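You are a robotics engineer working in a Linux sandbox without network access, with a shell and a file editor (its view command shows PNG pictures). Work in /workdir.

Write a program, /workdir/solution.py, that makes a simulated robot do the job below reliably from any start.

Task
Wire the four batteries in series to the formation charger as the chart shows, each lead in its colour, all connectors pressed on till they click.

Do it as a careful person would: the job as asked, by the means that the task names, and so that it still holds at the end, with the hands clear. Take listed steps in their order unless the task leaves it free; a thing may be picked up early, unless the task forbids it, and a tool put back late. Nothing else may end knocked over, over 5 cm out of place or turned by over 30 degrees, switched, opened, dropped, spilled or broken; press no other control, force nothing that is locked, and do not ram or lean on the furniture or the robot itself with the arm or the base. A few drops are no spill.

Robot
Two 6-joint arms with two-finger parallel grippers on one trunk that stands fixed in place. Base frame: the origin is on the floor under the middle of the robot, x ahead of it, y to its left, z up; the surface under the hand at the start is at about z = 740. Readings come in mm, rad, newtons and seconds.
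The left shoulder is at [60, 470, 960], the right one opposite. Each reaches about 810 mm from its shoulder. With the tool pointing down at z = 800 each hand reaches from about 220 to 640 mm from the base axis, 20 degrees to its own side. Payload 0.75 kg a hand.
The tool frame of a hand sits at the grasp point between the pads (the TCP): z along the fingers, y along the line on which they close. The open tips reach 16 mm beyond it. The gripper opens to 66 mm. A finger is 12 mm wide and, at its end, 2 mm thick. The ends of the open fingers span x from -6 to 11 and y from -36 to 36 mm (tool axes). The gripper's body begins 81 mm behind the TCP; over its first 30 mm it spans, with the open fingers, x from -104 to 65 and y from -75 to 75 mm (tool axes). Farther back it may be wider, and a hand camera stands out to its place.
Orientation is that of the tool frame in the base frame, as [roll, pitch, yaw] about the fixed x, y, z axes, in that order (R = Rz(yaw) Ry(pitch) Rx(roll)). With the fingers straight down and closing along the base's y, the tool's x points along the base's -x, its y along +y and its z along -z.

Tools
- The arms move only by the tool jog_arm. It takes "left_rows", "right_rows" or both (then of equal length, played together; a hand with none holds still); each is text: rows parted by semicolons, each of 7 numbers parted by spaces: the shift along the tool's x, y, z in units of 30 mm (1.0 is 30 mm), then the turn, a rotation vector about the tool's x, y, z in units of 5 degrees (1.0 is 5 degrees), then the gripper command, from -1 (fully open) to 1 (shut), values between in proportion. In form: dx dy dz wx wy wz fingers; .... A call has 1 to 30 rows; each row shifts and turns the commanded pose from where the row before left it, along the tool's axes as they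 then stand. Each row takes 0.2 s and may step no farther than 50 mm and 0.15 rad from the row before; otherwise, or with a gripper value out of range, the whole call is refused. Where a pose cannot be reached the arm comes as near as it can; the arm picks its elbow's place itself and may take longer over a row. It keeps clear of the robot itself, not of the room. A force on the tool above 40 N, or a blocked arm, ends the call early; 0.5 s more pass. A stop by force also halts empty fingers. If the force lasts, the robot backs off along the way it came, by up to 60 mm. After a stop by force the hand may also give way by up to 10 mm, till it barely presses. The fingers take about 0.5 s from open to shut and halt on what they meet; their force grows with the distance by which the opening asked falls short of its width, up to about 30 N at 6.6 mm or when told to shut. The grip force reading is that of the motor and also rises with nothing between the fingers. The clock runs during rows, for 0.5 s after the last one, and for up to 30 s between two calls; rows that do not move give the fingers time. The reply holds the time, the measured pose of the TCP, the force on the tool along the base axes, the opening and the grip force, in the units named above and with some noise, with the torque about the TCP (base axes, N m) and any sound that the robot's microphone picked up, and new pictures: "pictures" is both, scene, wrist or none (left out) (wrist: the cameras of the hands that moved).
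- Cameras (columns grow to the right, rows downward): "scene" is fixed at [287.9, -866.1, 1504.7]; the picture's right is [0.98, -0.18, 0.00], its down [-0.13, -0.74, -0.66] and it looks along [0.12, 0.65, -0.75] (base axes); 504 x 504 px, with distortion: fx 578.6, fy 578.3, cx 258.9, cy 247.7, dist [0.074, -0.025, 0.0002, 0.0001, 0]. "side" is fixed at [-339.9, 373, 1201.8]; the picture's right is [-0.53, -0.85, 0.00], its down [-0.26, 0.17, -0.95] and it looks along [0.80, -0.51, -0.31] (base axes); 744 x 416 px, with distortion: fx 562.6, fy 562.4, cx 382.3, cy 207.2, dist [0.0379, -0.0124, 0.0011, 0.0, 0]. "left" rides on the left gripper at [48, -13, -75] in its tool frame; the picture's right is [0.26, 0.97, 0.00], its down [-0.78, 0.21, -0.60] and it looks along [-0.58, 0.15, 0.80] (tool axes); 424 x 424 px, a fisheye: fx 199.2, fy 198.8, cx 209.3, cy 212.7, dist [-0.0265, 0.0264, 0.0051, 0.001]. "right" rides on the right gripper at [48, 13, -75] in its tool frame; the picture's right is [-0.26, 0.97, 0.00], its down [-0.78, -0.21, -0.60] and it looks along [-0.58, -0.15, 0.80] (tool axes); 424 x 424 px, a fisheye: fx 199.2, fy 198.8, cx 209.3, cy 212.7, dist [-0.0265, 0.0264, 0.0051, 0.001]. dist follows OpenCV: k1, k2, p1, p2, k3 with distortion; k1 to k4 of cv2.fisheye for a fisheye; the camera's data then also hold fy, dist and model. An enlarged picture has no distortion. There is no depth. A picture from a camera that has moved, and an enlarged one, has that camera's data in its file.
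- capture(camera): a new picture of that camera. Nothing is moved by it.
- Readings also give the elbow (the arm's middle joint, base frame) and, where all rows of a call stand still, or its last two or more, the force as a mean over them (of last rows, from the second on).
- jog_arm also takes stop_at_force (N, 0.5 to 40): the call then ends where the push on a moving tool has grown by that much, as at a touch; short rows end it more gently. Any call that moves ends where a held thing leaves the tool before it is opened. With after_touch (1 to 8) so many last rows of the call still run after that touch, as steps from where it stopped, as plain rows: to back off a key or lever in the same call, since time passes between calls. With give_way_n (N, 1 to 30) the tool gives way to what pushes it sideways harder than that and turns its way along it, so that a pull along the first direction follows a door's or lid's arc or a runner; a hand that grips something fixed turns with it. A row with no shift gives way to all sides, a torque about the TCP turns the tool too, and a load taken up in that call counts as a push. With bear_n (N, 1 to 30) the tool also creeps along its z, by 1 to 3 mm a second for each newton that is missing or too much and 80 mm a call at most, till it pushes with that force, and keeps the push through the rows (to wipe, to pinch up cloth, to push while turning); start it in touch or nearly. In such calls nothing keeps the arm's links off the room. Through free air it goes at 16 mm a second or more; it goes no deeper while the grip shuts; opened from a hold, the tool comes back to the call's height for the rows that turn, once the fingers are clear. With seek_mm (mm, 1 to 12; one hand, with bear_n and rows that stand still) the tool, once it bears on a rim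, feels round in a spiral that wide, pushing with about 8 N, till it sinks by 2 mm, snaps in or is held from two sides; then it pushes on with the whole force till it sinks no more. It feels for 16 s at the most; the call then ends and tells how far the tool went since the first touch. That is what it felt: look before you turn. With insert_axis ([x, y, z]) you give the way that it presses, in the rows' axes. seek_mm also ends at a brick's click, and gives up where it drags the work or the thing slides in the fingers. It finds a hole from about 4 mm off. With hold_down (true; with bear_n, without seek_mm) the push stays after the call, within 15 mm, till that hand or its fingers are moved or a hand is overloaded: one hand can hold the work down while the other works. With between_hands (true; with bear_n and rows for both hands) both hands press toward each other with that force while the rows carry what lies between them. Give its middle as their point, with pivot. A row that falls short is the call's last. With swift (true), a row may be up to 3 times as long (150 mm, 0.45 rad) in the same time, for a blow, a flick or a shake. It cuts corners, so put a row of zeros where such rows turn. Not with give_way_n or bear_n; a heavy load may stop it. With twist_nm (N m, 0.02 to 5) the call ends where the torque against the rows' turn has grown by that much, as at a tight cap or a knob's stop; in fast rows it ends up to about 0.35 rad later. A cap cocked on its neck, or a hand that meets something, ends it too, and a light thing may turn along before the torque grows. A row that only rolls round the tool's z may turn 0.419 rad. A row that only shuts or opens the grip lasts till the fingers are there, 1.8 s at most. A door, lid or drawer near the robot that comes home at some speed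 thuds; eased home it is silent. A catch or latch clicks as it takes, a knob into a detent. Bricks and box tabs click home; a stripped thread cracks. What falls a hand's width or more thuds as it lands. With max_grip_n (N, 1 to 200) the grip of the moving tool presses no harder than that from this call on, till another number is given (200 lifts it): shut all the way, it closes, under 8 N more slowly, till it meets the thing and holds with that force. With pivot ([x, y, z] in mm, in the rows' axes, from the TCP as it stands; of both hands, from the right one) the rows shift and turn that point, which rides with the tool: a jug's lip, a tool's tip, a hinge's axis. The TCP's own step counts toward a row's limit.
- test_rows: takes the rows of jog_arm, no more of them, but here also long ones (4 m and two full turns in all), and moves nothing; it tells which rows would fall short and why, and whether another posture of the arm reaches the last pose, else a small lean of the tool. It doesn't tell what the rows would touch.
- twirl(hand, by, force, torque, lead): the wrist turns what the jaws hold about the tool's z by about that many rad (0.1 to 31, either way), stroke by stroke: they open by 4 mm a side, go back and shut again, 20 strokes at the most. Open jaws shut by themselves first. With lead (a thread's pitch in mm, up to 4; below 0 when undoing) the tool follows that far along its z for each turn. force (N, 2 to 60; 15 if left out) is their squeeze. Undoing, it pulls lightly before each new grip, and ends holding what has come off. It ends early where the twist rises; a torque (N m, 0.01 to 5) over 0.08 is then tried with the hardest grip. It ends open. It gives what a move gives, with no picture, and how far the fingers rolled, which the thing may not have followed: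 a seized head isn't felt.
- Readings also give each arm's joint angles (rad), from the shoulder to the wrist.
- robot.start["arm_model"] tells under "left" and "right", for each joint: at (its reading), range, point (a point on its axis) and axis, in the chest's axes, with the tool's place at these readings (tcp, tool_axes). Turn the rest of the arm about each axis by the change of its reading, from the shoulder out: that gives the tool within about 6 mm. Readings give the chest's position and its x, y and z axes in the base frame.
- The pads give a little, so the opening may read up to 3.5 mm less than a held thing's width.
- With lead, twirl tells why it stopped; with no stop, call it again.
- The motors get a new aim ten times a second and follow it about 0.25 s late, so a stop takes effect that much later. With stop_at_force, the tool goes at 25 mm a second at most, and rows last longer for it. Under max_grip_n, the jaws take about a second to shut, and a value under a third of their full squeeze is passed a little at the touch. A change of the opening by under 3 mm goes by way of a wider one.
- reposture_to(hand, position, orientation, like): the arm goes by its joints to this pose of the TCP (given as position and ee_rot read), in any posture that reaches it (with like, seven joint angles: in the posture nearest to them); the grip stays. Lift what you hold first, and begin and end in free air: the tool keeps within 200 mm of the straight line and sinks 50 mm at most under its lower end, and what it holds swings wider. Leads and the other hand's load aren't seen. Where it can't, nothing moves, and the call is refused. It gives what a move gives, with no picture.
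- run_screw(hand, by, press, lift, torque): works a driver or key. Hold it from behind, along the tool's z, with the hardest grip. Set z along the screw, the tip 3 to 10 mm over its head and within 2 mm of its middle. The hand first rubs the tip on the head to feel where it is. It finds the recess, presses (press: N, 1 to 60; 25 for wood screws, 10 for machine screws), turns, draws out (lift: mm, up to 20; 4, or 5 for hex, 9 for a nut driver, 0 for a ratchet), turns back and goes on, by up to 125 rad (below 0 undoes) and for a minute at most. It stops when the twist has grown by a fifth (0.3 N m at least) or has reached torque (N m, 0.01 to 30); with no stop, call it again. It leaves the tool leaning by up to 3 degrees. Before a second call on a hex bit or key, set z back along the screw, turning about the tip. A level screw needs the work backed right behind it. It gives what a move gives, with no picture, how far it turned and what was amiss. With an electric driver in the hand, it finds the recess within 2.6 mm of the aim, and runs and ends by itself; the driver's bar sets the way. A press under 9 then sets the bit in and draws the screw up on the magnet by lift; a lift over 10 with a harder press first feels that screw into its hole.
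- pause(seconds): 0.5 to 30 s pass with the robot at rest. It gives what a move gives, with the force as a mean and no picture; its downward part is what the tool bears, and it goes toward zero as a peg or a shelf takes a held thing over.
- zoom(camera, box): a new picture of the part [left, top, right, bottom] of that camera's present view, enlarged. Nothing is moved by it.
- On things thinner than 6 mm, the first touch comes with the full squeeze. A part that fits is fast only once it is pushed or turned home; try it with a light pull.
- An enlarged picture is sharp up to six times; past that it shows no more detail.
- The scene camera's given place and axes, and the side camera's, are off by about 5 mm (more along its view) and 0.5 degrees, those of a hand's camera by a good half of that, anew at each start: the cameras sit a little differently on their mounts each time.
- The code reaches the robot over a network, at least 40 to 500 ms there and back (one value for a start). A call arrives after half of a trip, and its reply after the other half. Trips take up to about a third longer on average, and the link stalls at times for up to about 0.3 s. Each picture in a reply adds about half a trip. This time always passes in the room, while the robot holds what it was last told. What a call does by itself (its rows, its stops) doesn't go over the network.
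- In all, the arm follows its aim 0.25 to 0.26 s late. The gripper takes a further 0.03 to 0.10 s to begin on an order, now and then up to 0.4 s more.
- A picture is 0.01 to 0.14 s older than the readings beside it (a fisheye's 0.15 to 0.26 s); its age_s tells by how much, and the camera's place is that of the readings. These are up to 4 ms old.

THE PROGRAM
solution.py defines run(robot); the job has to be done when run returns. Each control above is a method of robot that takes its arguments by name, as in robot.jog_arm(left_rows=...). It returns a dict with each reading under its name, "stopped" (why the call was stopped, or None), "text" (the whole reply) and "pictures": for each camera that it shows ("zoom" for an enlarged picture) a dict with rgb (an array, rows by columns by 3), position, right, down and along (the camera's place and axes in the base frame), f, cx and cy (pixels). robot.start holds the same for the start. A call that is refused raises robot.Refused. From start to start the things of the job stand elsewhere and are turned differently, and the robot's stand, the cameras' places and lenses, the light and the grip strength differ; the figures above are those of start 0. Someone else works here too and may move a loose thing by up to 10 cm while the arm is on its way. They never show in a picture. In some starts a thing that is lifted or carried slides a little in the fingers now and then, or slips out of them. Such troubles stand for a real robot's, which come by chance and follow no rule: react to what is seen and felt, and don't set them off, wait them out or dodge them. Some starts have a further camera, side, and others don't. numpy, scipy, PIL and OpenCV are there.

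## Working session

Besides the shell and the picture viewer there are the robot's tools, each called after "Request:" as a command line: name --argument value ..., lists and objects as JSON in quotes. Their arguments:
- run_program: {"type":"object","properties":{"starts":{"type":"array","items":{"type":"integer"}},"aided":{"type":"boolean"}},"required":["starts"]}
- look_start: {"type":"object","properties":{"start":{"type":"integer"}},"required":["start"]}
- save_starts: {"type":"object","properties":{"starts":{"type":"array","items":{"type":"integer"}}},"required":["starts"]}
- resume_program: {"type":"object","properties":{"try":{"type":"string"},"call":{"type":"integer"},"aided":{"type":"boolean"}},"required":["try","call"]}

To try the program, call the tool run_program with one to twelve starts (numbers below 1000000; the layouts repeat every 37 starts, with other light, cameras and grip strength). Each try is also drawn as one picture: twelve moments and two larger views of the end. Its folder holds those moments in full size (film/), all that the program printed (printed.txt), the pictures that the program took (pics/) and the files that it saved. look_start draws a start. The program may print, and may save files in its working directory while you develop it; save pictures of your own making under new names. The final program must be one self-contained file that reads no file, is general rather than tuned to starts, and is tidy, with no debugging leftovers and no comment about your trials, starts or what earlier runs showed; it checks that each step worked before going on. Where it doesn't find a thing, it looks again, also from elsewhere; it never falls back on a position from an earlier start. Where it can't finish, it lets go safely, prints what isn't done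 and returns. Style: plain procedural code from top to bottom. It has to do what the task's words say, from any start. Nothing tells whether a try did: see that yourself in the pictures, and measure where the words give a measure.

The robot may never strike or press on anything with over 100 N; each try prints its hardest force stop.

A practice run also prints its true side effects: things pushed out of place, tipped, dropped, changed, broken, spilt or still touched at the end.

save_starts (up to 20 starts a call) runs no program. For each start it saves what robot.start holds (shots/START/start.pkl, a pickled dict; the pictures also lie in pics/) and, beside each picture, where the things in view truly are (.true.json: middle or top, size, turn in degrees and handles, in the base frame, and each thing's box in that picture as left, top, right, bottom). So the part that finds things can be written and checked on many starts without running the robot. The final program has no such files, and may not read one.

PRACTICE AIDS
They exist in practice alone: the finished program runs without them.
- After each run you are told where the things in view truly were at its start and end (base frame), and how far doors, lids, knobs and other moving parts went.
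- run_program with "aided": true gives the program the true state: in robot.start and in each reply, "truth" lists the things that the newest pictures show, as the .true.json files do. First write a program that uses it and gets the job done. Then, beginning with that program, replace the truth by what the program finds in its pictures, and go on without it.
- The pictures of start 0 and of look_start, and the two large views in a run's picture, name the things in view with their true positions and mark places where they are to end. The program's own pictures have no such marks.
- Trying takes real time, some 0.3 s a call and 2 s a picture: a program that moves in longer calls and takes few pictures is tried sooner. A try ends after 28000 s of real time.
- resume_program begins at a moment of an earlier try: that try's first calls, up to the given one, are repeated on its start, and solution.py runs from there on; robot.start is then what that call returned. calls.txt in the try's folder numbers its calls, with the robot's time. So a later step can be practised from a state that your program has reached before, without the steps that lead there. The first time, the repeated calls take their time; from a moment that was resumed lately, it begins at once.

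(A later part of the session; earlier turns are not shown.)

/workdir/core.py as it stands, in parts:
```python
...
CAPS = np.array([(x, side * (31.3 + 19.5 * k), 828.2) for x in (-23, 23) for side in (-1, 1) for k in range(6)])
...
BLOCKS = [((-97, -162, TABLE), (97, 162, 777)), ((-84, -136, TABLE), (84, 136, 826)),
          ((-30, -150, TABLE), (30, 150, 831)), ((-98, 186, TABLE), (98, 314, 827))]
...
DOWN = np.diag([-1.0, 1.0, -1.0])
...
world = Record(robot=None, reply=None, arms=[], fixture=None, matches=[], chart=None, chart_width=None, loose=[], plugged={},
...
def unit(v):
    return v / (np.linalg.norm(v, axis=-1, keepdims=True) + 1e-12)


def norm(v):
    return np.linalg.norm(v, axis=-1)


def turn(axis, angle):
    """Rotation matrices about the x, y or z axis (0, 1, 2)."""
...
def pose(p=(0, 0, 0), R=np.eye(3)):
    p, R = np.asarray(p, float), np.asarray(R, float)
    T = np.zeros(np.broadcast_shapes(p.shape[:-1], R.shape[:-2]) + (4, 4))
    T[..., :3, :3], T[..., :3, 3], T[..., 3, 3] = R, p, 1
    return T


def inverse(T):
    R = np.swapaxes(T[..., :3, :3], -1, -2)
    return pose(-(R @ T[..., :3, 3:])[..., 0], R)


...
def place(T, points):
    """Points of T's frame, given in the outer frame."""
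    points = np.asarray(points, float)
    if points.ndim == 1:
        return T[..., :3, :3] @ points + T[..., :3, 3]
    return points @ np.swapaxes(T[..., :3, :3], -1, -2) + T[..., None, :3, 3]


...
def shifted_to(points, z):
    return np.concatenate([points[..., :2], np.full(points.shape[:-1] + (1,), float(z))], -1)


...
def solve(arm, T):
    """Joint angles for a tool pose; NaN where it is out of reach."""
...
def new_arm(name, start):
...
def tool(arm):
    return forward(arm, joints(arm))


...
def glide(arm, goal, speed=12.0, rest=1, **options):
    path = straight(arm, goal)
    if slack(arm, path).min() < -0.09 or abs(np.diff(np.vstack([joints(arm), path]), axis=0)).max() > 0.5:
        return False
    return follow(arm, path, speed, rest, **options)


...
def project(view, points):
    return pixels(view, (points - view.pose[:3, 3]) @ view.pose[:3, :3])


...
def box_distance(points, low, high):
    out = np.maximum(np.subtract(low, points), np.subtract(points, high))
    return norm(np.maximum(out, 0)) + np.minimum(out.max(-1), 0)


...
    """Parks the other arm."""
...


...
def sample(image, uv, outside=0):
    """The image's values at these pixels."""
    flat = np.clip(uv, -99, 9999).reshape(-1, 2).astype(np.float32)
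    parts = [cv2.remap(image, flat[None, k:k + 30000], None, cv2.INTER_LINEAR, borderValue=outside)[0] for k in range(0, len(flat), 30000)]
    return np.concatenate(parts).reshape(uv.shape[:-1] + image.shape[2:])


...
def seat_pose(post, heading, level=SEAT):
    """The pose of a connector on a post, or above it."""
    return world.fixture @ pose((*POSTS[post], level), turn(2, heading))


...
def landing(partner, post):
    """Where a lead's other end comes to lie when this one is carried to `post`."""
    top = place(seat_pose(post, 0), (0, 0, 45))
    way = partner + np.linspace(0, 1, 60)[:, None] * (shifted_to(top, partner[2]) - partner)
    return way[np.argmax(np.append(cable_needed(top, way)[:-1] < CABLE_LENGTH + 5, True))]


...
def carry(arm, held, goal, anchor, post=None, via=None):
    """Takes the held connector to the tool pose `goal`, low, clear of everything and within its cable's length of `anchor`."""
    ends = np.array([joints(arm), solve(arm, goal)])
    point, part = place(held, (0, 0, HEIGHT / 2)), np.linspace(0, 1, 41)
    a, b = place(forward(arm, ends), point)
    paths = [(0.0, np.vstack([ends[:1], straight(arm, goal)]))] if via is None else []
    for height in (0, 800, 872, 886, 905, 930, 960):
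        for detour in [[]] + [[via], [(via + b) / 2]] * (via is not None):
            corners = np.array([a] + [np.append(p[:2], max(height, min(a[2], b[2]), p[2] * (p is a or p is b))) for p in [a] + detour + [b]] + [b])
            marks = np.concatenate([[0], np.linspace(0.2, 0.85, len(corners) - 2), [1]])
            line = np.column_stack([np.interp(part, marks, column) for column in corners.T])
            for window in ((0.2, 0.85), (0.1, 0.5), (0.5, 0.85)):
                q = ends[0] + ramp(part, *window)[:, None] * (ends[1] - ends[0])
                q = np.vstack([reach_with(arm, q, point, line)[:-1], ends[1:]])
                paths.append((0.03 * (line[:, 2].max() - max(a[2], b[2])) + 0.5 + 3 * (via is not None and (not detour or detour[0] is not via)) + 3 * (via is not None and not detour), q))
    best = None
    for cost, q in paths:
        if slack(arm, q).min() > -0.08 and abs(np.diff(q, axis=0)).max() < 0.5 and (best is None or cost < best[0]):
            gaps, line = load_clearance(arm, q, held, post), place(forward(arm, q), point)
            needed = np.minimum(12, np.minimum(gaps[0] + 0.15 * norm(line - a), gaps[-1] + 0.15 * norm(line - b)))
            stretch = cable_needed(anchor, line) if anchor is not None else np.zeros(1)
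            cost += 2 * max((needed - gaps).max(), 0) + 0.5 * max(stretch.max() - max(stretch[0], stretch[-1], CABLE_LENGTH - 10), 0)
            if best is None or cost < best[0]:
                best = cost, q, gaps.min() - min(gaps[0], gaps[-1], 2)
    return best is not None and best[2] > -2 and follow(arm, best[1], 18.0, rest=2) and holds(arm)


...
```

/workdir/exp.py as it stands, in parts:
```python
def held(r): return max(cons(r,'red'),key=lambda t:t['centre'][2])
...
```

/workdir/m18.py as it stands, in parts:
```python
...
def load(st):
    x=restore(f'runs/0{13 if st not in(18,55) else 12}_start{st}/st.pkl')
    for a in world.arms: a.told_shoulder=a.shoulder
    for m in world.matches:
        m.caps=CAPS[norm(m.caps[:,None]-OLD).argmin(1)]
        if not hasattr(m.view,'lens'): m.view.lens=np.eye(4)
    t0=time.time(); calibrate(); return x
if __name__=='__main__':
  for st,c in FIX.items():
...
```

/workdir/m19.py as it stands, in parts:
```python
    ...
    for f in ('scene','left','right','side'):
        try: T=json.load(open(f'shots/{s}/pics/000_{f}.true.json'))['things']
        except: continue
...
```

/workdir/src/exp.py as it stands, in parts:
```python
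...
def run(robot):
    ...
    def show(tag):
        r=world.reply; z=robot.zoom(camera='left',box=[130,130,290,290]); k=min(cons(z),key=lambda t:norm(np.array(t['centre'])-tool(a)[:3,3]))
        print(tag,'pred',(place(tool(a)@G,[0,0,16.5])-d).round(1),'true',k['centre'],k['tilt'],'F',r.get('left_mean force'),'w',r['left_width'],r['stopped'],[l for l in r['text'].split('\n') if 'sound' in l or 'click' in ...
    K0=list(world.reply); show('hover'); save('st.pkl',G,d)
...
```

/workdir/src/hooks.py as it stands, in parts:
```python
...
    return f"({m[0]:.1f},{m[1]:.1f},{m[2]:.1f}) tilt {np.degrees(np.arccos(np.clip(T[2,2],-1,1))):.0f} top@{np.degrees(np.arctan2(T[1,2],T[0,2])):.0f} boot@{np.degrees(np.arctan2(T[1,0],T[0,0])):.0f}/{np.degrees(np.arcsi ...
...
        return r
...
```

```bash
            partner = connector.partner.middle if len(posts) == 2 and connector.partner is not None else None
            for post in posts:
                cost, index = best_grasp(picks, seats[post], boot_costs(link, post, partner))
                options.append(Record(cost=cost, arm=arm, connector=connector, post=post, grasp=kinds.poses[index],
                                      drag=0.0 if partner is None else drag_cost(connector, post)))
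    return sorted(options, key=lambda option: min(option.cost, 8) + option.drag + 0.0001 * norm(option.connector.middle - option.arm.shoulder))


def drag_cost(connector, post):
    """The cost of dragging the lead's other end past other connectors to where it will lie, and of the want of room there."""
    spot, top = landing(connector.partner.middle, post), place(seat_pose(post, 0), (0, 0, 20))
    others = [other for other in world.loose if other is not connector and other is not connector.partner]
    passed = sum(rod_distance(other.middle, connector.partner.middle, spot, 0) < 35 for other in others)
    crowd = sum(ramp(norm(other.middle - spot), 80, 25) for other in others)
    walls = np.min([box_distance(place(inverse(world.fixture), spot), *block) for block in BLOCKS])
    return 0.3 * passed + 0.7 * crowd + 2.5 * ramp(walls, 50, 0) ** 2 + 0.001 * norm(connector.middle - top)


def advance(link):
    """One step towards plugging a link: looks, then plugs a connector or lays one where it can be plugged from."""
    connectors = observe(link.colour)
    first = next((world.plugged[post] for post in link.posts if post in world.plugged), None)
    if first is not None:
        connectors = [connector for connector in connectors if connector.partner is first]
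    if not connectors:
        return
    option = rate_options(link, connectors)[0]
    connector = option.connector
    if not examine(option.arm, connector):
        return
    option = rate_options(link, [connector])[0]
    anchor = connector.middle if connector.partner is None else connector.partner.middle
    if option.cost > 2.6 + 0.7 * connector_moves(connector):
        plan = plan_move(connector, anchor, [post for post in link.posts if post not in world.plugged])
        if plan.cost < 2.2 * option.cost:
            make_way(plan.arm)
            move(plan, connector, link, anchor)
            return
    if np.isfinite(option.cost):
        make_way(option.arm)
        plug(option.arm, connector, option.grasp, link, option.post, anchor)


E
cat > src/z_run.py <<'E'
def run(robot):
    world.robot, world.arms = robot, [new_arm(name, robot.start) for name in ('left', 'right')]
    note(robot.start)
    for arm in world.arms:
        resume(arm)
        park(arm)
    first = find_fixture()
    views = []
    for arm in sorted(world.arms, key=lambda arm: arm is not first):
        make_way(arm)
        views += calibrate_arm(arm)
    for view in views:
        aim_view(view)
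        classify(view)
    find_chart(views + survey(LOOKOUTS['strips']))
    for link in LINKS:
        for _ in range(9):
            if not all(post in world.plugged for post in link.posts):
                advance(link)
    for arm in world.arms:
        park(arm)
    print('plugged', list(world.plugged))
E
python3 - <<'E'
s=open('src/a_base.py').read()
s=s.replace("POST_TOP, POST_FOOT = 843.0, 828.5","""POST_TOP, POST_FOOT, SEAT = 843.0, 828.5, 830.0
LINKS = [Record(colour=colour, posts=posts, outward=np.radians(outward)) for colour, posts, outward in (
    ('black', ('C-', 'D+'), 0), ('black', ('A-', 'B+'), 180), ('black', ('B-', 'C+'), -90),
    ('blue', ('D-', 'charger-'), 0), ('red', ('charger+', 'A+'), 180))]
LOOKOUTS = {'right': [(-110, -170), (0, -200), (120, -170), (170, -340), (20, -370), (-120, -340)],
            'left': [(-115, 250), (-110, 410), (0, 335), (90, 420), (120, 250)],
            'strips': [(-120, -30), (-120, 130), (140, 130), (140, -30)]}""")
s=s.replace("FULL_OPENING = 66.0","FULL_OPENING, PICK_OPENING = 66.0, 31.0\nPINCH = np.array([2.9, 0.0, 13.0])\nHEADINGS = np.radians(np.arange(0, 360, 7.5))")
s=s.replace("loose=[], plugged={})","loose=[], plugged={},\n               failed_grasps=[], set_down=[])")
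s=s.replace("optics=None,","optics=None, parked=False,")
s=s.replace("    fingers = f'{1 - 2 * arm.opening / FULL_OPENING:.3f}'\n","    fingers, arm.parked = f'{1 - 2 * arm.opening / FULL_OPENING:.3f}', False\n")
s=s.replace("return picture_of(arm, world.robot.zoom(camera=arm.name, box=box)['pictures']['zoom'])","return classify(picture_of(arm, world.robot.zoom(camera=arm.name, box=box)['pictures']['zoom']))")
s=s.replace("def combinations(*values):","""def shifted_to(points, z):
    return np.concatenate([points[..., :2], np.full(points.shape[:-1] + (1,), float(z))], -1)


def combinations(*values):""")
open('src/a_base.py','w').write(s)
s=open('src/d_plan.py').read()
s=s.replace("""def shifted_to(points, z):
    return np.concatenate([points[..., :2], np.full(points.shape[:-1] + (1,), float(z))], -1)


""","")
open('src/d_plan.py','w').write(s)
s=open('src/b_air.py').read()
s=s.replace("""    travel(arm, solve(arm, pose(arm.shoulder + (260, 0, 110), DOWN)))
""","""    arm.parked = arm.parked or travel(arm, solve(arm, pose(arm.shoulder + (260, 0, 110), DOWN)))


def make_way(arm):
    \"\"\"Parks the other arm.\"\"\"
    park(world.arms[arm is world.arms[0]])
""")
open('src/b_air.py','w').write(s)
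s=open('src/c_see.py').read()
a=s.index("def survey():"); b=s.index("def inspect(")
s=s[:a]+'''def survey(lookouts):
    """Pictures from above of these places of the table, each by the arm that is better placed."""
    views, targets = [], [place(world.fixture, (x, y, TABLE)) for x, y in lookouts]
    plans = []
    for target in targets:
        options = [(arm, *best_vantage(arm, target, [240, 290], lambda sight: sight[:, 2])) for arm in world.arms]
        plans.append(min(options, key=lambda option: option[2] + 0.0003 * norm(target - option[0].shoulder)))
    for arm, q, _ in sorted(plans, key=lambda plan: (plan[0].parked, plan[0].name)):
        make_way(arm)
        arm.opening = FULL_OPENING
        if q is not None and travel(arm, q):
            views.append(classify(capture(arm)))
    return views


def find_connectors(views, colour, count):
    """Up to so many connectors of a colour that lie or stand on the table."""
    points = bench_spots(3) if count else np.zeros((0, 3))
    points = shifted_to(points, TABLE + 13)
    points = points[room_distance(points + 3 * UP, posts=False) > 8]
    fits = [fit_connector(views, colour, spot) for spot in spot_connectors(views, colour, points)[:count + 4]] if count else []
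    found = []
    for fit in sorted(filter(None, fits), key=lambda fit: fit.flaw):
        if fit.flaw < 1.6 and all(norm(fit.middle - other.middle) > 18 for other in found):
            found.append(fit)
    return found[:count]


'''+s[b:]
s=s.replace("flaw=flaw(seen, T), views=views)","flaw=flaw(seen, T),\n                  partner=None, cable=None)")
s+='''def examine(arm, connector):
    """Improves a connector's pose from close by; tells whether it is still there."""
    make_way(arm)
    arm.opening = FULL_OPENING
    fit = fit_connector(inspect(arm, connector.middle), connector.colour, connector.middle)
    if fit is None or fit.flaw > 1.3 or norm(fit.middle - connector.middle) > 14:
        return False
    connector.pose, connector.middle, connector.flaw = fit.pose, fit.middle, fit.flaw
    return True


def last_look(arm, connector):
    """The pose of the connector before the fingers, or None if it is gone."""
    seen = evidence([close_up(arm, connector.middle, 34)], connector.colour, connector.middle, 26, 0.8)
    if len(seen.shown) < 300:
        return connector.pose
    start = inverse(connector.pose)

    def prior(T):
        return np.append(1.5 * (place(T, (0, 0, HEIGHT / 2)) - connector.middle), 60 * Rotation.from_matrix((start @ T)[:3, :3]).as_rotvec())

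    T = refine(seen, connector.pose, 0.6, True, prior)[0]
    moved = norm(place(T, (0, 0, HEIGHT / 2)) - connector.middle) > 4
    return None if moved or flaw(seen, T) > max(1.2, connector.flaw + 0.6) else T


def look_in_hand(arm, colour, held):
    """The held connector's pose in the tool's frame."""
    now = tool(arm)
    middle = place(now @ held, (0, 0, HEIGHT / 2))
    seen = evidence([close_up(arm, middle, 32)], colour, middle, 28, 0.7)
    pinch = (0, 0, (PINCH - held[:3, 3]) @ held[:3, 2])

    def prior(T):
        local = inverse(now) @ T
        slid = place(local, pinch) - place(held, pinch)
        spin = Rotation.from_matrix(held[:3, :3].T @ local[:3, :3]).as_rotvec()
        return np.concatenate([[3 * slid[1], 150 * local[1, 2]], 2 * np.arctan(slid[::2] / 2), np.arctan(spin / 0.15)])

    fits = []
    for slide, pivot in ((0, 0), (0, 0.4), (0, -0.4), (5, 0), (-5, 0)):
        start = now @ pose(PINCH, turn(1, pivot)) @ pose(-PINCH) @ held @ pose((0, 0, slide))
        fits.append(refine(seen, refine(seen, start, 1.2, True, prior)[0], 0.4, True, prior))
    T = min(fits, key=lambda fit: fit[1])[0]
    return centred(inverse(now) @ T) if flaw(seen, T) < 1.5 else held


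'''
s=s.replace("    return views\n\n\n\ndef examine","    return views\n\n\ndef examine")
open('src/c_see.py','w').write(s)
s=open('src/b_cal.py').read()
open('src/b_cal.py','w').write(s)
E
cat > build.sh <<'E'
#!/bin/bash
# ./build.sh         -> dev build (core + run + dev hooks);  ./build.sh X.py -> core + run + dev + X.py ; ./build.sh final
cd /workdir/src; cat [a-y]_*.py > ../core.py
if [ "$1" = final ]; then cat ../core.py z_run.py > ../solution.py; else cat ../core.py z_run.py dev.py ${1:-hooks.py} > ../solution.py; fi
python3 -m pyflakes ../solution.py 2>/dev/null | head; python3 -c "import ast;ast.parse(open('../solution.py').read())"
E
cat > src/hooks.py <<'E'
FIXT={}
_run=run
TRUTH={}
def fmt(x):
    if isinstance(x,np.ndarray) and x.shape==(4,4): return 'T'+str(x[:3,3].round(1))
    if isinstance(x,Record): return getattr(x,'name',None) or (desc(x.pose) if hasattr(x,'pose') else '')
    if isinstance(x,(list,tuple)): return ''
    return str(x)
def loc(p): return place(inverse(world.fixture),p)
def desc(T):
    m=loc(place(T,(0,0,16.5)))
    return f"({m[0]:.1f},{m[1]:.1f},{m[2]:.1f}) tilt {np.degrees(np.arccos(np.clip(T[2,2],-1,1))):.0f} top@{np.degrees(np.arctan2(T[1,2],T[0,2])):.0f} boot@{np.degrees(np.arctan2(T[1,0],T[0,0])):.0f}/{np.degrees(np.arcsin(T[2,0])):.0f}"
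def gdesc(G):
    H=inverse(G); p=place(G,PINCH); z=G[:3,2]
    return f"lean {np.degrees(np.arctan2(G[2,0],-G[2,2])):.0f} s {p[2]:.1f} off {np.hypot(*p[:2]):.1f} around {np.degrees(np.arctan2(-G[0,1],G[1,1])):.0f}"
def truth(p):
    if not TRUTH.get('t'): return ''
    o=np.append(np.round((world.fixture[:2,3]-(25,0))/50)*50+(25,0),0)
    t=min(TRUTH['t'],key=lambda t:norm(t['centre']-o-loc(p)))
    return f"| true {t['centre']-o} err {(loc(p)-(t['centre']-o)).round(1)} tilt {t['tilt']} yaw {t['yaw']}"
def log(*a): print(f"[{world.reply['time']:.0f}s #{NC[0]}]",*a)
NC=[0]; SAVED=[]
def hook(name,after):
    f=globals()[name]
    def g(*a,**k):
        t0=time.process_time(); r=f(*a,**k); dt=time.process_time()-t0
        m=after(r,*a,**k)
        if m is not None: log(name,m,f'cpu {dt:.0f}' if dt>4 else '')
        return r
    globals()[name]=g
def keep(tag,*x):
    save(f'{NC[0]:04d}_{tag}.pkl',*x)
LAST={}
def slim(v):
    w=Record(**vars(v))
    for k in('maps','hand','reach','bare','gaps'): vars(w).pop(k,None)
    return w
def a_obs(r,col):
    return col+''.join(f"\n      {c.colour[:3]} {desc(c.pose)} flaw {c.flaw:.2f} -> {None if c.partner is None else loc(c.partner.middle).round()}" for c in world.loose)
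hook('observe',a_obs)
def a_find(r,views,col,n):
    if n and col!=LAST.get('skip'): keep('find_'+col,[slim(v) for v in views],n)
hook('find_connectors',a_find)
hook('trace_cables',lambda r,v,c,e:str([[round(float(r[k][0]),1) for k in p] for p in sorted(pairings(list(range(len(e)))),key=lambda p:sum(r[k][0] for k in p))[:2]]))
hook('rate_options',lambda r,l,c:'; '.join(f"{o.cost:.2f}+{o.drag:.2f} {o.arm.name} {loc(o.connector.middle)[:2].round()} {o.post} {gdesc(o.grasp)}" for o in r[:1]))
def a_insp(r,arm,t,*a): LAST['insp']=r
hook('inspect',a_insp)
def a_ex(r,arm,c):
    keep('exam',[slim(v) for v in LAST['insp']],c.colour,c.middle); return f"{r} {desc(c.pose)} flaw {c.flaw:.2f} {truth(c.middle)}"
hook('examine',a_ex)
def a_cu(r,*a): LAST['cu']=r
hook('close_up',a_cu)
def a_ll(r,arm,c):
    keep('last',slim(LAST['cu']),c.colour,c.pose); return 'gone' if r is None else f"{(place(r,(0,0,16.5))-c.middle).round(1)}"
hook('last_look',a_ll)
hook('grip',lambda r,arm,o,*a:f"{o} -> {r}" if o==0 else None)
hook('pick',lambda r,arm,c,g:'FAILED' if r is None else gdesc(inverse(r))+f" q {joints(arm).round(2)}")
def a_ih(r,arm,col,h):
    keep('hand',slim(LAST['cu']),col,h,r); T=tool(arm)@r
    return f"{gdesc(inverse(r))} mouth moved {(r[:3,3]-h[:3,3]).round(1)} now {desc(T)} {truth(place(T,(0,0,16.5)))}"
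hook('look_in_hand',a_ih)
hook('carry',lambda r,arm,h,*a:None if r else f"FAILED w {world.reply[arm.name+'_width']}")
_press=press
def press(arm,post,heading,held,offset):
    global send
    T=tool(arm)@held; m=place(T,(0,0,16.5))
    if TRUTH.get('t'): close_up(arm,m,32)
    log('hover',post,f"q {joints(arm).round(2)} {desc(T)} {truth(m)}"); s0=send; L=[]
    def send(arm,aims,rest=1,**k):
        r=s0(arm,aims,rest,**k); e=loc((tool(arm)@held)[:3,3])-(*POSTS[post],0); f=world.reply.get(arm.name+'_mean force')
        if f is not None: L.append(f"({e[0]:.1f},{e[1]:.1f},{e[2]:.1f}|{np.hypot(f[0],f[1]):.0f},{f[2]:.0f}{'*' if world.reply.get('heard') else ''})")
        return r
    r=_press(arm,post,heading,held,offset); send=s0
    if TRUTH.get('t'): close_up(arm,m,32)
    log('press',post,'CLICK' if r else 'NO CLICK',' '.join(L),truth(m)); return r
hook('plan_move',lambda r,*a:f"{r.cost:.2f}"+(f" {r.arm.name} {gdesc(r.grasp)} to {desc(r.rest)}" if r.cost<99 else ''))
hook('set_down',lambda r,*a:'done')
hook('travel',lambda r,*a:None if r else 'FAILED')
hook('find_chart',lambda r,*a:f"{loc(world.chart[:3,3]).round()} {world.chart_width} fixture {world.fixture[:2,3].round(1)} res {np.mean([norm(m.miss).mean() for m in world.matches]):.2f} n {len(world.matches)}")
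class Rb:
    def __init__(s,robot): s.robot=robot; s.start=robot.start
    def __getattr__(s,k):
        if k=='Refused': return s.robot.Refused
        def f(**kw):
            r=getattr(s.robot,k)(**kw); NC[0]+=1
            if r.get('truth') and r.get('pictures'): TRUTH['t']=[t for t in r['truth'] if 'connector' in t['name']] or TRUTH.get('t')
            if world.reply and (r.get('stopped') or (r.get('heard') and 'snap' not in str(r['heard']))): log('!!',k,r.get('stopped'),r.get('heard'))
            return r
        return f
def run(robot):
    import sys,traceback; sys.stdout=open('log.txt','w',buffering=1)
    try: _run(Rb(robot))
    except Exception: print(traceback.format_exc())
    log('END cpu',round(time.process_time()))
E
./build.sh; cat > m22.py <<'E'
exec(open('core.py').read()); exec(open('src/dev.py').read())
restore('runs/014_start18/st.pkl'); world.failed_grasps=[]; world.set_down=[]
for a in world.arms: a.offset[:]=0; a.shoulder=a.told_shoulder
K=plug_grasps()
for x0,y0 in((425,-200),(425,0),(475,-100),(525,-200),(525,-100),(525,0)):
    world.fixture=pose((x0,y0,0)); world.chart=world.fixture@pose((170,50,0)); world.chart_width=235; print(x0,y0); t0=time.time()
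    for a in world.arms:
        out=[]
        for p in POSTS:
            c,q=seat_costs(a,p,K.poses[0]); ok=np.isfinite(c).any(1)
            if ok.any(): l=np.degrees(K.lean[ok]).round().astype(int); out.append(f"{p}:{abs(l).min()}[{l.min()},{l.max()}]")
        print('   ',a.name,' '.join(out))
print(time.time()-t0)
E
python3 m22.py
```

```text
425 -200
    left A+:12[-70,70] A-:35[-70,70] B+:57[-70,63] D+:57[-57,-57] D-:35[-63,63] charger+:0[-70,70] charger-:12[-63,70]
    right A+:0[-70,70] A-:0[-70,70] B+:0[-70,70] B-:0[-70,70] C+:0[-70,70] C-:0[-70,70] D+:0[-70,63] D-:0[-63,63] charger+:0[-70,70] charger-:24[-57,57]
425 0
    left A+:0[-70,70] A-:0[-70,70] B+:0[-70,70] B-:24[-70,70] C+:44[-57,44] C-:24[-57,63] D+:12[-63,63] D-:0[-63,63] charger+:0[-70,70] charger-:0[-70,70]
    right A+:24[-70,70] A-:0[-70,70] B+:0[-70,70] B-:0[-70,70] C+:0[-70,70] C-:12[-63,70] D+:24[-57,63] D-:44[-57,44] charger+:51[-70,70]
475 -100
    left A+:0[-70,70] A-:24[-70,70] B+:35[-70,70] C-:57[-57,-57] D+:35[-57,57] D-:24[-63,63] charger+:0[-70,70] charger-:0[-63,70]
    right A+:12[-70,70] A-:0[-70,70] B+:0[-70,70] B-:0[-70,70] C+:0[-70,70] C-:0[-57,70] D+:12[-57,63] D-:35[-57,63] charger+:35[-70,70] charger-:51[-57,-51]
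525 -200
    left A+:24[-70,70] A-:51[-70,70] D-:51[-63,-51] charger+:12[-70,70] charger-:35[-63,70]
    right A+:0[-70,70] A-:0[-70,70] B+:0[-70,70] B-:0[-70,70] C+:0[-70,70] C-:0[-57,70] D+:12[-57,63] D-:24[-63,63] charger+:12[-70,70] charger-:35[-57,44]
525 -100
    left A+:12[-70,70] A-:24[-70,70] B+:44[-70,70] D+:51[-57,-51] D-:35[-57,63] charger+:0[-70,70] charger-:12[-63,70]
    right A+:12[-70,70] A-:0[-70,70] B+:0[-70,70] B-:0[-70,70] C+:0[-70,70] C-:12[-57,70] D+:24[-57,63] D-:44[-57,57] charger+:35[-70,70]
525 0
    left A+:0[-70,70] A-:0[-70,70] B+:24[-70,70] B-:35[-70,70] C-:44[-57,51] D+:35[-57,63] D-:12[-57,63] charger+:0[-70,70] charger-:0[-63,70]
    right A+:35[-70,70] A-:24[-70,70] B+:0[-70,70] B-:0[-70,70] C+:12[-70,70] C-:35[-57,70] D+:44[-57,51]
7.926247596740723
```

Request:
run_program --starts '[18,33]' --aided true

```text
start 18: the program ran to its end; ended at 172 s after 82 calls; force stops 0; side effects: form plug1a is still touched; picture: runs/015_start18/film.png
truly, at the start (base frame, mm): red lead middle [382.0, 241.0, 749.0]; red connector middle [274.0, 216.0, 756.0], turned 62.0 degrees; red connector middle [478.0, 261.0, 756.0], turned -96.0 degrees; black lead middle [346.0, -329.0, 750.0]; black connector middle [274.0, -374.0, 756.0], turned 135.0 degrees; black connector middle [479.0, -329.0, 756.0], turned 170.0 degrees; black lead middle [399.0, -416.0, 755.0]; black connector middle [283.0, -428.0, 756.0], turned -71.0 degrees; black connector middle [488.0, -385.0, 756.0], turned -6.0 degrees; black lead middle [420.0, -480.0, 751.0]; black connector middle [328.0, -494.0, 756.0], turned -161.0 degrees; black connector middle [502.0, -487.0, 756.0], turned 13.0 degrees; blue lead middle [406.0, 312.0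, 753.0]; blue connector middle [284.0, 273.0, 756.0], turned 9.0 degrees; blue connector middle [489.0, 315.0, 756.0], turned -34.0 degrees
truly, at the end (base frame, mm): red lead middle [382.0, 241.0, 749.0]; red connector middle [274.0, 216.0, 756.0], turned 62.0 degrees; red connector middle [478.0, 261.0, 756.0], turned -96.0 degrees; black lead middle [346.0, -329.0, 765.0]; black connector middle [276.0, -374.0, 786.0], turned 135.0 degrees; black connector middle [479.0, -329.0, 756.0], turned 170.0 degrees; black lead middle [399.0, -416.0, 755.0]; black connector middle [283.0, -428.0, 756.0], turned -71.0 degrees; black connector middle [488.0, -385.0, 756.0], turned -6.0 degrees; black lead middle [420.0, -480.0, 751.0]; black connector middle [328.0, -494.0, 756.0], turned -161.0 degrees; black connector middle [502.0, -487.0, 756.0], turned 13.0 degrees; blue lead middle [406.0, 312.0, 753.0]; blue connector middle [284.0, 273.0, 756.0], turned 9.0 degrees; blue connector middle [489.0, 315.0, 756.0], turned -34.0 degrees; knurled thumb nut middle [350.0, -590.0, 750.0], turned -90.0 degrees

start 33: the program ran to its end; ended at 173 s after 81 calls; force stops 0; side effects: form plug2a is still touched; picture: runs/015_start33/film.png
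truly, at the start (base frame, mm): red lead middle [454.0, 194.0, 751.0]; red connector middle [376.0, 165.0, 756.0], turned -122.0 degrees; red connector middle [578.0, 212.0, 756.0], turned -154.0 degrees; black lead middle [517.0, -443.0, 758.0]; black connector middle [514.0, -349.0, 756.0], turned 8.0 degrees; black connector middle [441.0, -518.0, 756.0], turned -31.0 degrees; black lead middle [475.0, -456.0, 753.0]; black connector middle [384.0, -480.0, 756.0], turned 147.0 degrees; black connector middle [589.0, -433.0, 756.0], turned -93.0 degrees; black lead middle [471.0, -463.0, 749.0]; black connector middle [374.0, -533.0, 756.0], turned 40.0 degrees; black connector middle [579.0, -489.0, 756.0], turned 151.0 degrees; blue lead middle [481.0, 242.0, 757.0]; blue connector middle [383.0, 221.0, 756.0], turned -109.0 degrees; blue connector middle [589.0, 265.0, 756.0], turned 102.0 degrees; knurled thumb nut middle [450.0, -640.0, 750.0], turned -90.0 degrees
truly, at the end (base frame, mm): red lead middle [454.0, 194.0, 751.0]; red connector middle [376.0, 165.0, 756.0], turned -122.0 degrees; red connector middle [578.0, 212.0, 756.0], turned -154.0 degrees; black lead middle [516.0, -443.0, 759.0]; black connector middle [514.0, -349.0, 756.0], turned 8.0 degrees; black connector middle [441.0, -518.0, 756.0], turned -31.0 degrees; black lead middle [474.0, -458.0, 767.0]; black connector middle [385.0, -483.0, 786.0], turned 148.0 degrees; black connector middle [589.0, -434.0, 756.0], turned -95.0 degrees; black lead middle [471.0, -463.0, 749.0]; black connector middle [374.0, -533.0, 756.0], turned 40.0 degrees; black connector middle [579.0, -489.0, 756.0], turned 151.0 degrees; blue lead middle [481.0, 242.0, 757.0]; blue connector middle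 [383.0, 221.0, 756.0], turned -109.0 degrees; blue connector middle [589.0, 265.0, 756.0], turned 102.0 degrees; knurled thumb nut middle [450.0, -640.0, 750.0], turned -90.0 degrees
```

```bash
cd /workdir; cat runs/015_start18/log.txt
```

```text
[110s #49] find_chart [264.  60.   0.] 235.0 fixture [422.  -98.6] res 0.20 n 17 
[127s #61] trace_cables [[3.2, 2.6, 3.5], [10.7, 2.6, 11.5]] 
[127s #61] observe black
      bla (-141.4,-328.3,754.4) tilt 2 top@30 boot@-71/0 flaw 0.17 -> [  64. -285.  752.]
      bla (-96.8,-394.5,754.1) tilt 4 top@78 boot@-160/2 flaw 0.18 -> [  79. -384.  752.]
      bla (-150.7,-274.4,754.7) tilt 1 top@19 boot@136/1 flaw 0.24 -> [  54. -229.  753.]
      bla (54.2,-229.3,753.1) tilt 1 top@163 boot@171/-1 flaw 0.26 -> [-151. -274.  755.]
      bla (63.9,-285.0,752.4) tilt 0 top@136 boot@-167/-0 flaw 0.28 -> [-141. -328.  754.]
      bla (79.2,-384.4,751.6) tilt 17 top@-128 boot@16/14 flaw 0.48 -> [ -97. -395.  754.] cpu 12
[127s #61] rate_options 0.23+0.51 right [-151. -274.] C- lean 12 s 11.0 off 0.0 around -173 
[149s #67] examine True (-150.1,-274.6,755.2) tilt 2 top@93 boot@136/-1 flaw 0.08 | true [-151. -274.  756.] err [ 0.9 -0.6 -0.8] tilt 0 yaw 135.0 
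[149s #67] rate_options 0.23+0.51 right [-150. -275.] C- lean 12 s 11.0 off 0.0 around 180 
[158s #71] last_look [-0.4 -0.3 -0.2] 
[170s #81] grip 0 -> 21.0 
[172s #82] pick lean 12 s 11.0 off 1.1 around -180 q [0.28 0.16 2.45 0.25 0.66 0.84] 
Traceback (most recent call last):
  File "solution.py", line 1534, in run
    try: _run(Rb(robot))
         ~~~~^^^^^^^^^^^
  File "solution.py", line 1412, in run
    advance(link)
    ~~~~~~~^^^^^^
  File "solution.py", line 1391, in advance
    plug(option.arm, connector, option.grasp, link, option.post, anchor)
    ~~~~^^^^^^^^^^^^^^^^^^^^^^^^^^^^^^^^^^^^^^^^^^^^^^^^^^^^^^^^^^^^^^^^
  File "solution.py", line 1253, in plug
    world.loose.remove(connector)
    ~~~~~~~~~~~~~~~~~~^^^^^^^^^^^
ValueError: The truth value of an array with more than one element is ambiguous. Use a.any() or a.all()

[172s #82] END cpu 34
```

```bash
cd /workdir; sed -i 's/world.loose.remove(connector)/world.loose = [other for other in world.loose if other is not connector]/' src/e_act.py; ./build.sh
```

```text
(no output)
```

Request:
run_program --starts '[18,33]' --aided true

```text
start 18: the program ran to its end; ended at 173 s after 79 calls; force stops 0; side effects: form plug1a is still touched; picture: runs/016_start18/film.png
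truly, at the start (base frame, mm): red lead middle [382.0, 241.0, 749.0]; red connector middle [274.0, 216.0, 756.0], turned 62.0 degrees; red connector middle [478.0, 261.0, 756.0], turned -96.0 degrees; black lead middle [346.0, -329.0, 750.0]; black connector middle [274.0, -374.0, 756.0], turned 135.0 degrees; black connector middle [479.0, -329.0, 756.0], turned 170.0 degrees; black lead middle [399.0, -416.0, 755.0]; black connector middle [283.0, -428.0, 756.0], turned -71.0 degrees; black connector middle [488.0, -385.0, 756.0], turned -6.0 degrees; black lead middle [420.0, -480.0, 751.0]; black connector middle [328.0, -494.0, 756.0], turned -161.0 degrees; black connector middle [502.0, -487.0, 756.0], turned 13.0 degrees; blue lead middle [406.0, 312.0, 753.0]; blue connector middle [284.0, 273.0, 756.0], turned 9.0 degrees; blue connector middle [489.0, 315.0, 756.0], turned -34.0 degrees
truly, at the end (base frame, mm): red lead middle [382.0, 241.0, 749.0]; red connector middle [274.0, 216.0, 756.0], turned 62.0 degrees; red connector middle [478.0, 261.0, 756.0], turned -96.0 degrees; black lead middle [345.0, -330.0, 767.0]; black connector middle [274.0, -372.0, 786.0], turned 137.0 degrees; black connector middle [479.0, -329.0, 756.0], turned 171.0 degrees; black lead middle [399.0, -416.0, 755.0]; black connector middle [283.0, -428.0, 756.0], turned -71.0 degrees; black connector middle [488.0, -385.0, 756.0], turned -6.0 degrees; black lead middle [420.0, -480.0, 751.0]; black connector middle [328.0, -494.0, 756.0], turned -161.0 degrees; black connector middle [502.0, -487.0, 756.0], turned 13.0 degrees; blue lead middle [406.0, 312.0, 753.0]; blue connector middle [284.0, 273.0, 756.0], turned 9.0 degrees; blue connector middle [489.0, 315.0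, 756.0], turned -34.0 degrees; knurled thumb nut middle [350.0, -590.0, 750.0], turned -90.0 degrees

start 33: the program ran to its end; ended at 167 s after 80 calls; force stops 0; side effects: form plug2a is still touched; picture: runs/016_start33/film.png
truly, at the start (base frame, mm): red lead middle [454.0, 194.0, 751.0]; red connector middle [376.0, 165.0, 756.0], turned -122.0 degrees; red connector middle [578.0, 212.0, 756.0], turned -154.0 degrees; black lead middle [517.0, -443.0, 758.0]; black connector middle [514.0, -349.0, 756.0], turned 8.0 degrees; black connector middle [441.0, -518.0, 756.0], turned -31.0 degrees; black lead middle [475.0, -456.0, 753.0]; black connector middle [384.0, -480.0, 756.0], turned 147.0 degrees; black connector middle [589.0, -433.0, 756.0], turned -93.0 degrees; black lead middle [471.0, -463.0, 749.0]; black connector middle [374.0, -533.0, 756.0], turned 40.0 degrees; black connector middle [579.0, -489.0, 756.0], turned 151.0 degrees; blue lead middle [481.0, 242.0, 757.0]; blue connector middle [383.0, 221.0, 756.0], turned -109.0 degrees; blue connector middle [589.0, 265.0, 756.0], turned 102.0 degrees; knurled thumb nut middle [450.0, -640.0, 750.0], turned -90.0 degrees
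truly, at the end (base frame, mm): red lead middle [454.0, 194.0, 751.0]; red connector middle [376.0, 165.0, 756.0], turned -122.0 degrees; red connector middle [578.0, 212.0, 756.0], turned -154.0 degrees; black lead middle [516.0, -443.0, 759.0]; black connector middle [514.0, -349.0, 756.0], turned 8.0 degrees; black connector middle [441.0, -518.0, 756.0], turned -31.0 degrees; black lead middle [475.0, -458.0, 767.0]; black connector middle [386.0, -483.0, 787.0], turned 147.0 degrees; black connector middle [590.0, -433.0, 756.0], turned -95.0 degrees; black lead middle [471.0, -463.0, 749.0]; black connector middle [374.0, -533.0, 756.0], turned 40.0 degrees; black connector middle [579.0, -489.0, 756.0], turned 151.0 degrees; blue lead middle [481.0, 242.0, 757.0]; blue connector middle [383.0, 221.0, 756.0], turned -109.0 degrees; blue connector middle [589.0, 265.0, 756.0], turned 102.0 degrees; knurled thumb nut middle [450.0, -640.0, 750.0], turned -90.0 degrees
```

```bash
cd /workdir; tail -22 runs/016_start18/log.txt
```

```text
Traceback (most recent call last):
  File "solution.py", line 1534, in run
    try: _run(Rb(robot))
         ~~~~^^^^^^^^^^^
  File "solution.py", line 1412, in run
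    advance(link)
    ~~~~~~~^^^^^^
  File "solution.py", line 1391, in advance
    plug(option.arm, connector, option.grasp, link, option.post, anchor)
    ~~~~^^^^^^^^^^^^^^^^^^^^^^^^^^^^^^^^^^^^^^^^^^^^^^^^^^^^^^^^^^^^^^^^
  File "solution.py", line 1257, in plug
    carry(arm, held, show_pose(arm, held, anchor, top), anchor)
    ~~~~~^^^^^^^^^^^^^^^^^^^^^^^^^^^^^^^^^^^^^^^^^^^^^^^^^^^^^^
  File "solution.py", line 1468, in g
    t0=time.process_time(); r=f(*a,**k); dt=time.process_time()-t0
                              ~^^^^^^^^
  File "solution.py", line 1179, in carry
    for detour in [[]] + [[via], [(via + b) / 2]] * (via is not None):
                                   ~~~~^~~
TypeError: unsupported operand type(s) for +: 'NoneType' and 'float'

[173s #79] END cpu 40
```

```bash
cd /workdir; python3 - <<'E'
s=open('src/e_act.py').read()
s=s.replace("""        for detour in [[]] + [[via], [(via + b) / 2]] * (via is not None):
""","""        for penalty, detour in [(0.5, [])] if via is None else [(0.5, [via]), (3.5, [(via + b) / 2]), (6.5, [])]:
""")
s=s.replace("paths.append((0.03 * (line[:, 2].max() - max(a[2], b[2])) + 0.5 + 3 * (via is not None and (not detour or detour[0] is not via)) + 3 * (via is not None and not detour), q))","paths.append((penalty + 0.03 * (line[:, 2].max() - max(a[2], b[2])), q))")
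open('src/e_act.py','w').write(s)
E
./build.sh; cat > fake.py <<'E'
import sys,json,pickle,traceback
exec(open('core.py').read()); exec(open('src/z_run.py').read()); exec(open('src/dev.py').read())
def truth_of(s):
    T={}
    for f in('scene','left','right','side'):
        try: L=json.load(open(f'shots/{s}/pics/000_{f}.true.json'))['things']
        except: continue
        for t in L: T[(t['name'],tuple(t['centre']))]=t
    return list(T.values())
FIXES=json.load(open('fixes.json'))
SIM=Record()
def setup(s,seed=0):
    start=pickle.load(open(f'shots/{s}/start.pkl','rb')); world.arms=[new_arm(h,start) for h in('left','right')]
    world.plugged={}; world.failed_grasps=[]; world.set_down=[]; world.loose=[]; world.reply={'time':0,'left_width':66,'right_width':66}
    for a in world.arms: a.read=a.aim=solve(a,pose(a.shoulder+(260,0,110),DOWN)); a.parked=True
    world.fixture=pose((*FIXES[str(s)],0)); T=truth_of(s); ch=[t for t in T if 'chart' in t['name']][0]
    world.chart=pose((*ch['centre'][:2],0),turn(2,np.radians(ch['yaw']+90)))@pose((-96,0,0)); world.chart_width=235
    SIM.rng=np.random.default_rng(seed+s); SIM.con=[]; SIM.held=None; SIM.gap=99
    L=json.load(open(f'shots/{s}/pics/000_scene.true.json'))['things']; L=[t for t in L if 'connector' in t['name']]
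    for t in L:
        R=turn(2,np.radians(t['yaw']))@turn(0,np.radians(t['tilt'])*SIM.rng.choice([-1,1]))
        P=pose(t['centre'],R)@pose((0,0,-16.5)); SIM.con.append(Record(colour=t['name'].split()[0],pose=P,middle=np.array(t['centre']),flaw=.1,cable=None))
    for k,c in enumerate(SIM.con): c.partner=SIM.con[k^1] if k^1<len(SIM.con) else None
def setp(c,P): c.pose=P; c.middle=place(P,(0,0,16.5))
def send(arm,aims,rest=1,**o):
    arm.parked=False
    if len(aims):
        assert np.isfinite(aims).all()
        arm.aim=aims[-1]; arm.read=arm.aim-arm.sag-arm.way*arm.play; world.reply['time']+=0.2*len(aims)
    world.reply['time']+=.7+.2*rest
    if arm.opening==0 and SIM.held is None:
        c=min(SIM.con,key=lambda c:norm(c.middle-tool(arm)[:3,3])); SIM.held=c,inverse(tool(arm))@c.pose,arm; world.reply[arm.name+'_width']=21
    elif SIM.held and SIM.held[2] is arm:
        c,H,_=SIM.held; setp(c,tool(arm)@H)
        if arm.opening>0: SIM.held=None; world.reply[arm.name+'_width']=arm.opening
    return True
def observe(col):
    world.loose=[c for c in SIM.con if c.middle[2]<800]; return [c for c in world.loose if c.colour==col]
def examine(arm,c): make_way(arm); return True
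def last_look(arm,c): return c.pose
def look_in_hand(arm,col,h): return h
def press(arm,post,heading,held,offset):
    c=SIM.held[0]; glide(arm,seat_pose(post,heading)@inverse(held)); SIM.last=c,post; p=c.partner
    if p is not None and p.middle[2]<800:
        spot=landing(p.middle,post); top=c.middle; w=unit((top-spot)[:2]); spot[:2]+=w*SIM.rng.uniform(0,25)
        for _ in range(60):
            if min(box_distance(place(inverse(world.fixture),spot),*b) for b in BLOCKS)<19: spot[:2]-=w*2
        R=turn(2,np.arctan2(w[1],w[0])+SIM.rng.normal()*.5)@turn(1,-np.radians(SIM.rng.uniform(-20,30)))@turn(0,SIM.rng.choice([-1,1])*np.pi/2)
        setp(p,pose(shifted_to(spot,751),R)@pose((0,0,-16.5)))
    return True
_let=let_go
def let_go(arm):
    _let(arm)
    if getattr(SIM,'last',None):
        c,post=SIM.last; SIM.last=None
        if c.partner is not None: c.partner.partner=world.plugged[post]
h=open('src/hooks.py').read(); exec(h[:h.index('def keep')]); 
OUT=[]
def log(*a): OUT.append(' '.join(map(str,a)))
hook('rate_options',lambda r,l,c:f"{r[0].cost:.2f}+{r[0].drag:.2f} {r[0].arm.name} {desc(r[0].connector.pose)} {r[0].post} {gdesc(r[0].grasp)}" if len(c)==1 and not (OUT and OUT[-1].startswith('rate')) else None)
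hook('plan_move',lambda r,*a:f"{r.cost:.2f}"+(f" {r.arm.name} {gdesc(r.grasp)} to {desc(r.rest)}" if r.cost<99 else ''))
hook('carry',lambda r,*a:None if r else 'FAILED'); hook('travel',lambda r,*a:None if r else 'FAILED'); hook('pick',lambda r,*a:'FAILED' if r is None else None); hook('press',lambda r,a,p,*x:p); hook('glide',lambda r,*a,**k:None if r else 'FAILED')
if __name__=='__main__':
  for s in map(int,sys.argv[2:]):
    setup(s); OUT.clear(); t0=time.time(); n=0
    if len(SIM.con)<10: print(s,'only',len(SIM.con))
    try:
        for link in LINKS:
            for _ in range(6):
                if not all(p in world.plugged for p in link.posts): advance(link); n+=1
    except Exception: OUT.append(traceback.format_exc())
    print('==',s,FIXES[str(s)],'plugged',len(world.plugged),'steps',n,'fails',sum('FAILED' in o for o in OUT),f'{time.time()-t0:.0f}s')
    if sys.argv[1]=='v' or (sys.argv[1]=='f' and len(world.plugged)<10): print('\n'.join(OUT))
E
cat > m23.py <<'E'
exec(open('core.py').read())
import json,pickle
F={}
for s in range(37):
    st=pickle.load(open(f'shots/{s}/start.pkl','rb')); p=st['pictures']['scene']
    v=Record(rgb=np.asarray(p['rgb']),pose=pose(p['position'],np.column_stack([p['right'],p['down'],p['along']])),focal=np.array([p['f']]*2),middle=np.array([p['cx'],p['cy']]),fisheye=None)
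    rgb=v.rgb.astype(float); y=np.minimum(rgb[...,0],rgb[...,1])-rgb[...,2]; best=None
    for x0 in(425,475,525):
        for y0 in(-200,-150,-100,-50,0):
            sc=sample(cv2.dilate(y.astype(np.float32),np.ones((7,7))),project(v,CAPS+(x0,y0,0))).mean()
            if best is None or sc>best[0]: best=sc,x0,y0
    F[s]=best[1:]
json.dump(F,open('fixes.json','w')); print(F)
E
python3 m23.py; python3 fake.py v 33
```

```text
{0: (425, -150), 1: (475, 0), 2: (425, -150), 3: (475, 0), 4: (525, 0), 5: (525, -100), 6: (425, 0), 7: (475, -150), 8: (425, 0), 9: (425, -200), 10: (475, -100), 11: (525, -100), 12: (525, -100), 13: (525, -100), 14: (475, -100), 15: (425, -200), 16: (425, 0), 17: (475, -200), 18: (425, -100), 19: (425, -200), 20: (425, -100), 21: (475, -100), 22: (475, -150), 23: (475, -100), 24: (475, -150), 25: (425, -150), 26: (475, 0), 27: (525, 0), 28: (475, -100), 29: (475, -100), 30: (475, 0), 31: (425, -100), 32: (525, -100), 33: (525, -150), 34: (475, -50), 35: (475, -50), 36: (525, -100)}Traceback (most recent call last):
  File "/workdir/fake.py", line 65, in <module>
    setup(s); OUT.clear(); t0=time.time(); n=0
    ~~~~~^^^
  File "/workdir/fake.py", line 16, in setup
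    world.fixture=pose((*FIXES[str(s)],0)); T=truth_of(s); ch=[t for t in T if 'chart' in t['name']][0]
                                                              ~~~~~~~~~~~~~~~~~~~~~~~~~~~~~~~~~~~~~~^^^
IndexError: list index out of range
```

```bash
cd /workdir; python3 - <<'E'
s=open('m23.py').read()
s=s.replace("sc=sample(cv2.dilate(y.astype(np.float32),np.ones((7,7))),project(v,CAPS+(x0,y0,0))).mean()","sc=max(sample(y.astype(np.float32),project(v,CAPS+(x0+dx,y0+dy,0))).mean() for dx in range(-16,17,2) for dy in range(-20,21,2))")
open('m23.py','w').write(s)
s=open('fake.py').read()
s=s.replace("ch=[t for t in T if 'chart' in t['name']][0]","ch=([t for t in T if 'chart' in t['name']]+[dict(centre=world.fixture[:3,3]+(330,50,0),yaw=-90)])[0]")
s=s.replace("""L=json.load(open(f'shots/{s}/pics/000_scene.true.json'))['things']; L=[t for t in L if 'connector' in t['name']]""","""L=[]
    for f in('scene','left','right','side'):
        try: A=json.load(open(f'shots/{s}/pics/000_{f}.true.json'))['things']
        except: continue
        for k,t in enumerate(A):
            P=A[k+1:k+3]
            if 'lead' in t['name'] and len(P)==2 and all('connector' in p['name'] for p in P) and P[0]['centre'] not in [l['centre'] for l in L]: L+=P""")
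open('fake.py','w').write(s)
E
python3 m23.py; python3 fake.py v 33
```

```text
{0: (425, -150), 1: (475, 0), 2: (425, -150), 3: (475, 0), 4: (525, -50), 5: (525, -100), 6: (425, 0), 7: (475, -100), 8: (425, 0), 9: (425, -200), 10: (475, -100), 11: (525, -100), 12: (525, -100), 13: (525, -100), 14: (475, -100), 15: (425, -200), 16: (425, 0), 17: (475, -200), 18: (425, -100), 19: (425, -200), 20: (425, -100), 21: (475, -100), 22: (475, -150), 23: (475, -100), 24: (475, -150), 25: (425, -100), 26: (475, 0), 27: (525, 0), 28: (475, -100), 29: (475, -100), 30: (475, 0), 31: (425, -100), 32: (425, -150), 33: (525, -150), 34: (475, -50), 35: (475, -50), 36: (525, -100)}
== 33 [525, -150] plugged 10 steps 12 fails 0 44s
rate_options 0.22+0.39 right (-141.0,-330.0,756.0) tilt 0 top@0 boot@147/0 C- lean 12 s 11.0 off 0.0 around -150 
press C- 
rate_options 3.72+0.00 right (63.5,-215.3,751.0) tilt 90 top@178 boot@88/7 D+ lean 63 s 5.5 off 0.0 around -90 
plan_move 3.35 right lean 75 s 5.0 off 0.0 around -90 to (64.0,-218.0,751.0) tilt 90 top@-115 boot@155/7 
rate_options 2.08+0.00 right (64.0,-218.0,752.0) tilt 90 top@-115 boot@155/7 D+ lean 57 s 5.5 off 0.0 around -98 
press D+ 
rate_options 0.10+0.34 right (54.0,-339.0,756.0) tilt 0 top@0 boot@151/0 B+ lean 0 s 11.0 off 0.0 around -165 
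press B+ 
rate_options 1.22+0.00 right (-105.6,-205.6,751.0) tilt 90 top@135 boot@45/-18 A- lean 57 s 8.0 off 0.0 around -112 
press A- 
rate_options 0.32+0.13 right (-11.0,-199.0,756.0) tilt 0 top@0 boot@8/0 B- lean 12 s 11.0 off 0.0 around -150 
press B- 
rate_options 1.16+0.00 right (-78.5,-307.1,751.0) tilt 90 top@-47 boot@43/-19 C+ lean 57 s 8.0 off 0.0 around 112 
press C+ 
rate_options 0.46+0.68 left (-142.0,371.0,756.0) tilt 0 top@0 boot@-109/0 charger- lean -24 s 11.0 off 0.0 around -30 
press charger- 
rate_options inf+0.00 left (63.7,388.3,751.0) tilt 90 top@-176 boot@-86/6 D- lean 0 s 5.5 off 0.0 around -0 
plan_move 6.01 left lean 75 s 5.0 off 0.0 around 105 to (124.0,392.0,751.0) tilt 90 top@-176 boot@-86/6 
rate_options 2.63+0.00 left (124.0,392.0,752.0) tilt 90 top@-176 boot@-86/6 D- lean 57 s 5.5 off 0.0 around 90 
press D- 
rate_options 0.35+0.18 left (-149.0,315.0,756.0) tilt 0 top@0 boot@-122/0 charger+ lean 12 s 11.0 off 0.0 around -15 
press charger+ 
rate_options 1.10+0.00 left (44.3,351.2,751.0) tilt 90 top@127 boot@-143/-16 A+ lean 57 s 8.0 off 0.0 around 112 
press A+ 
```

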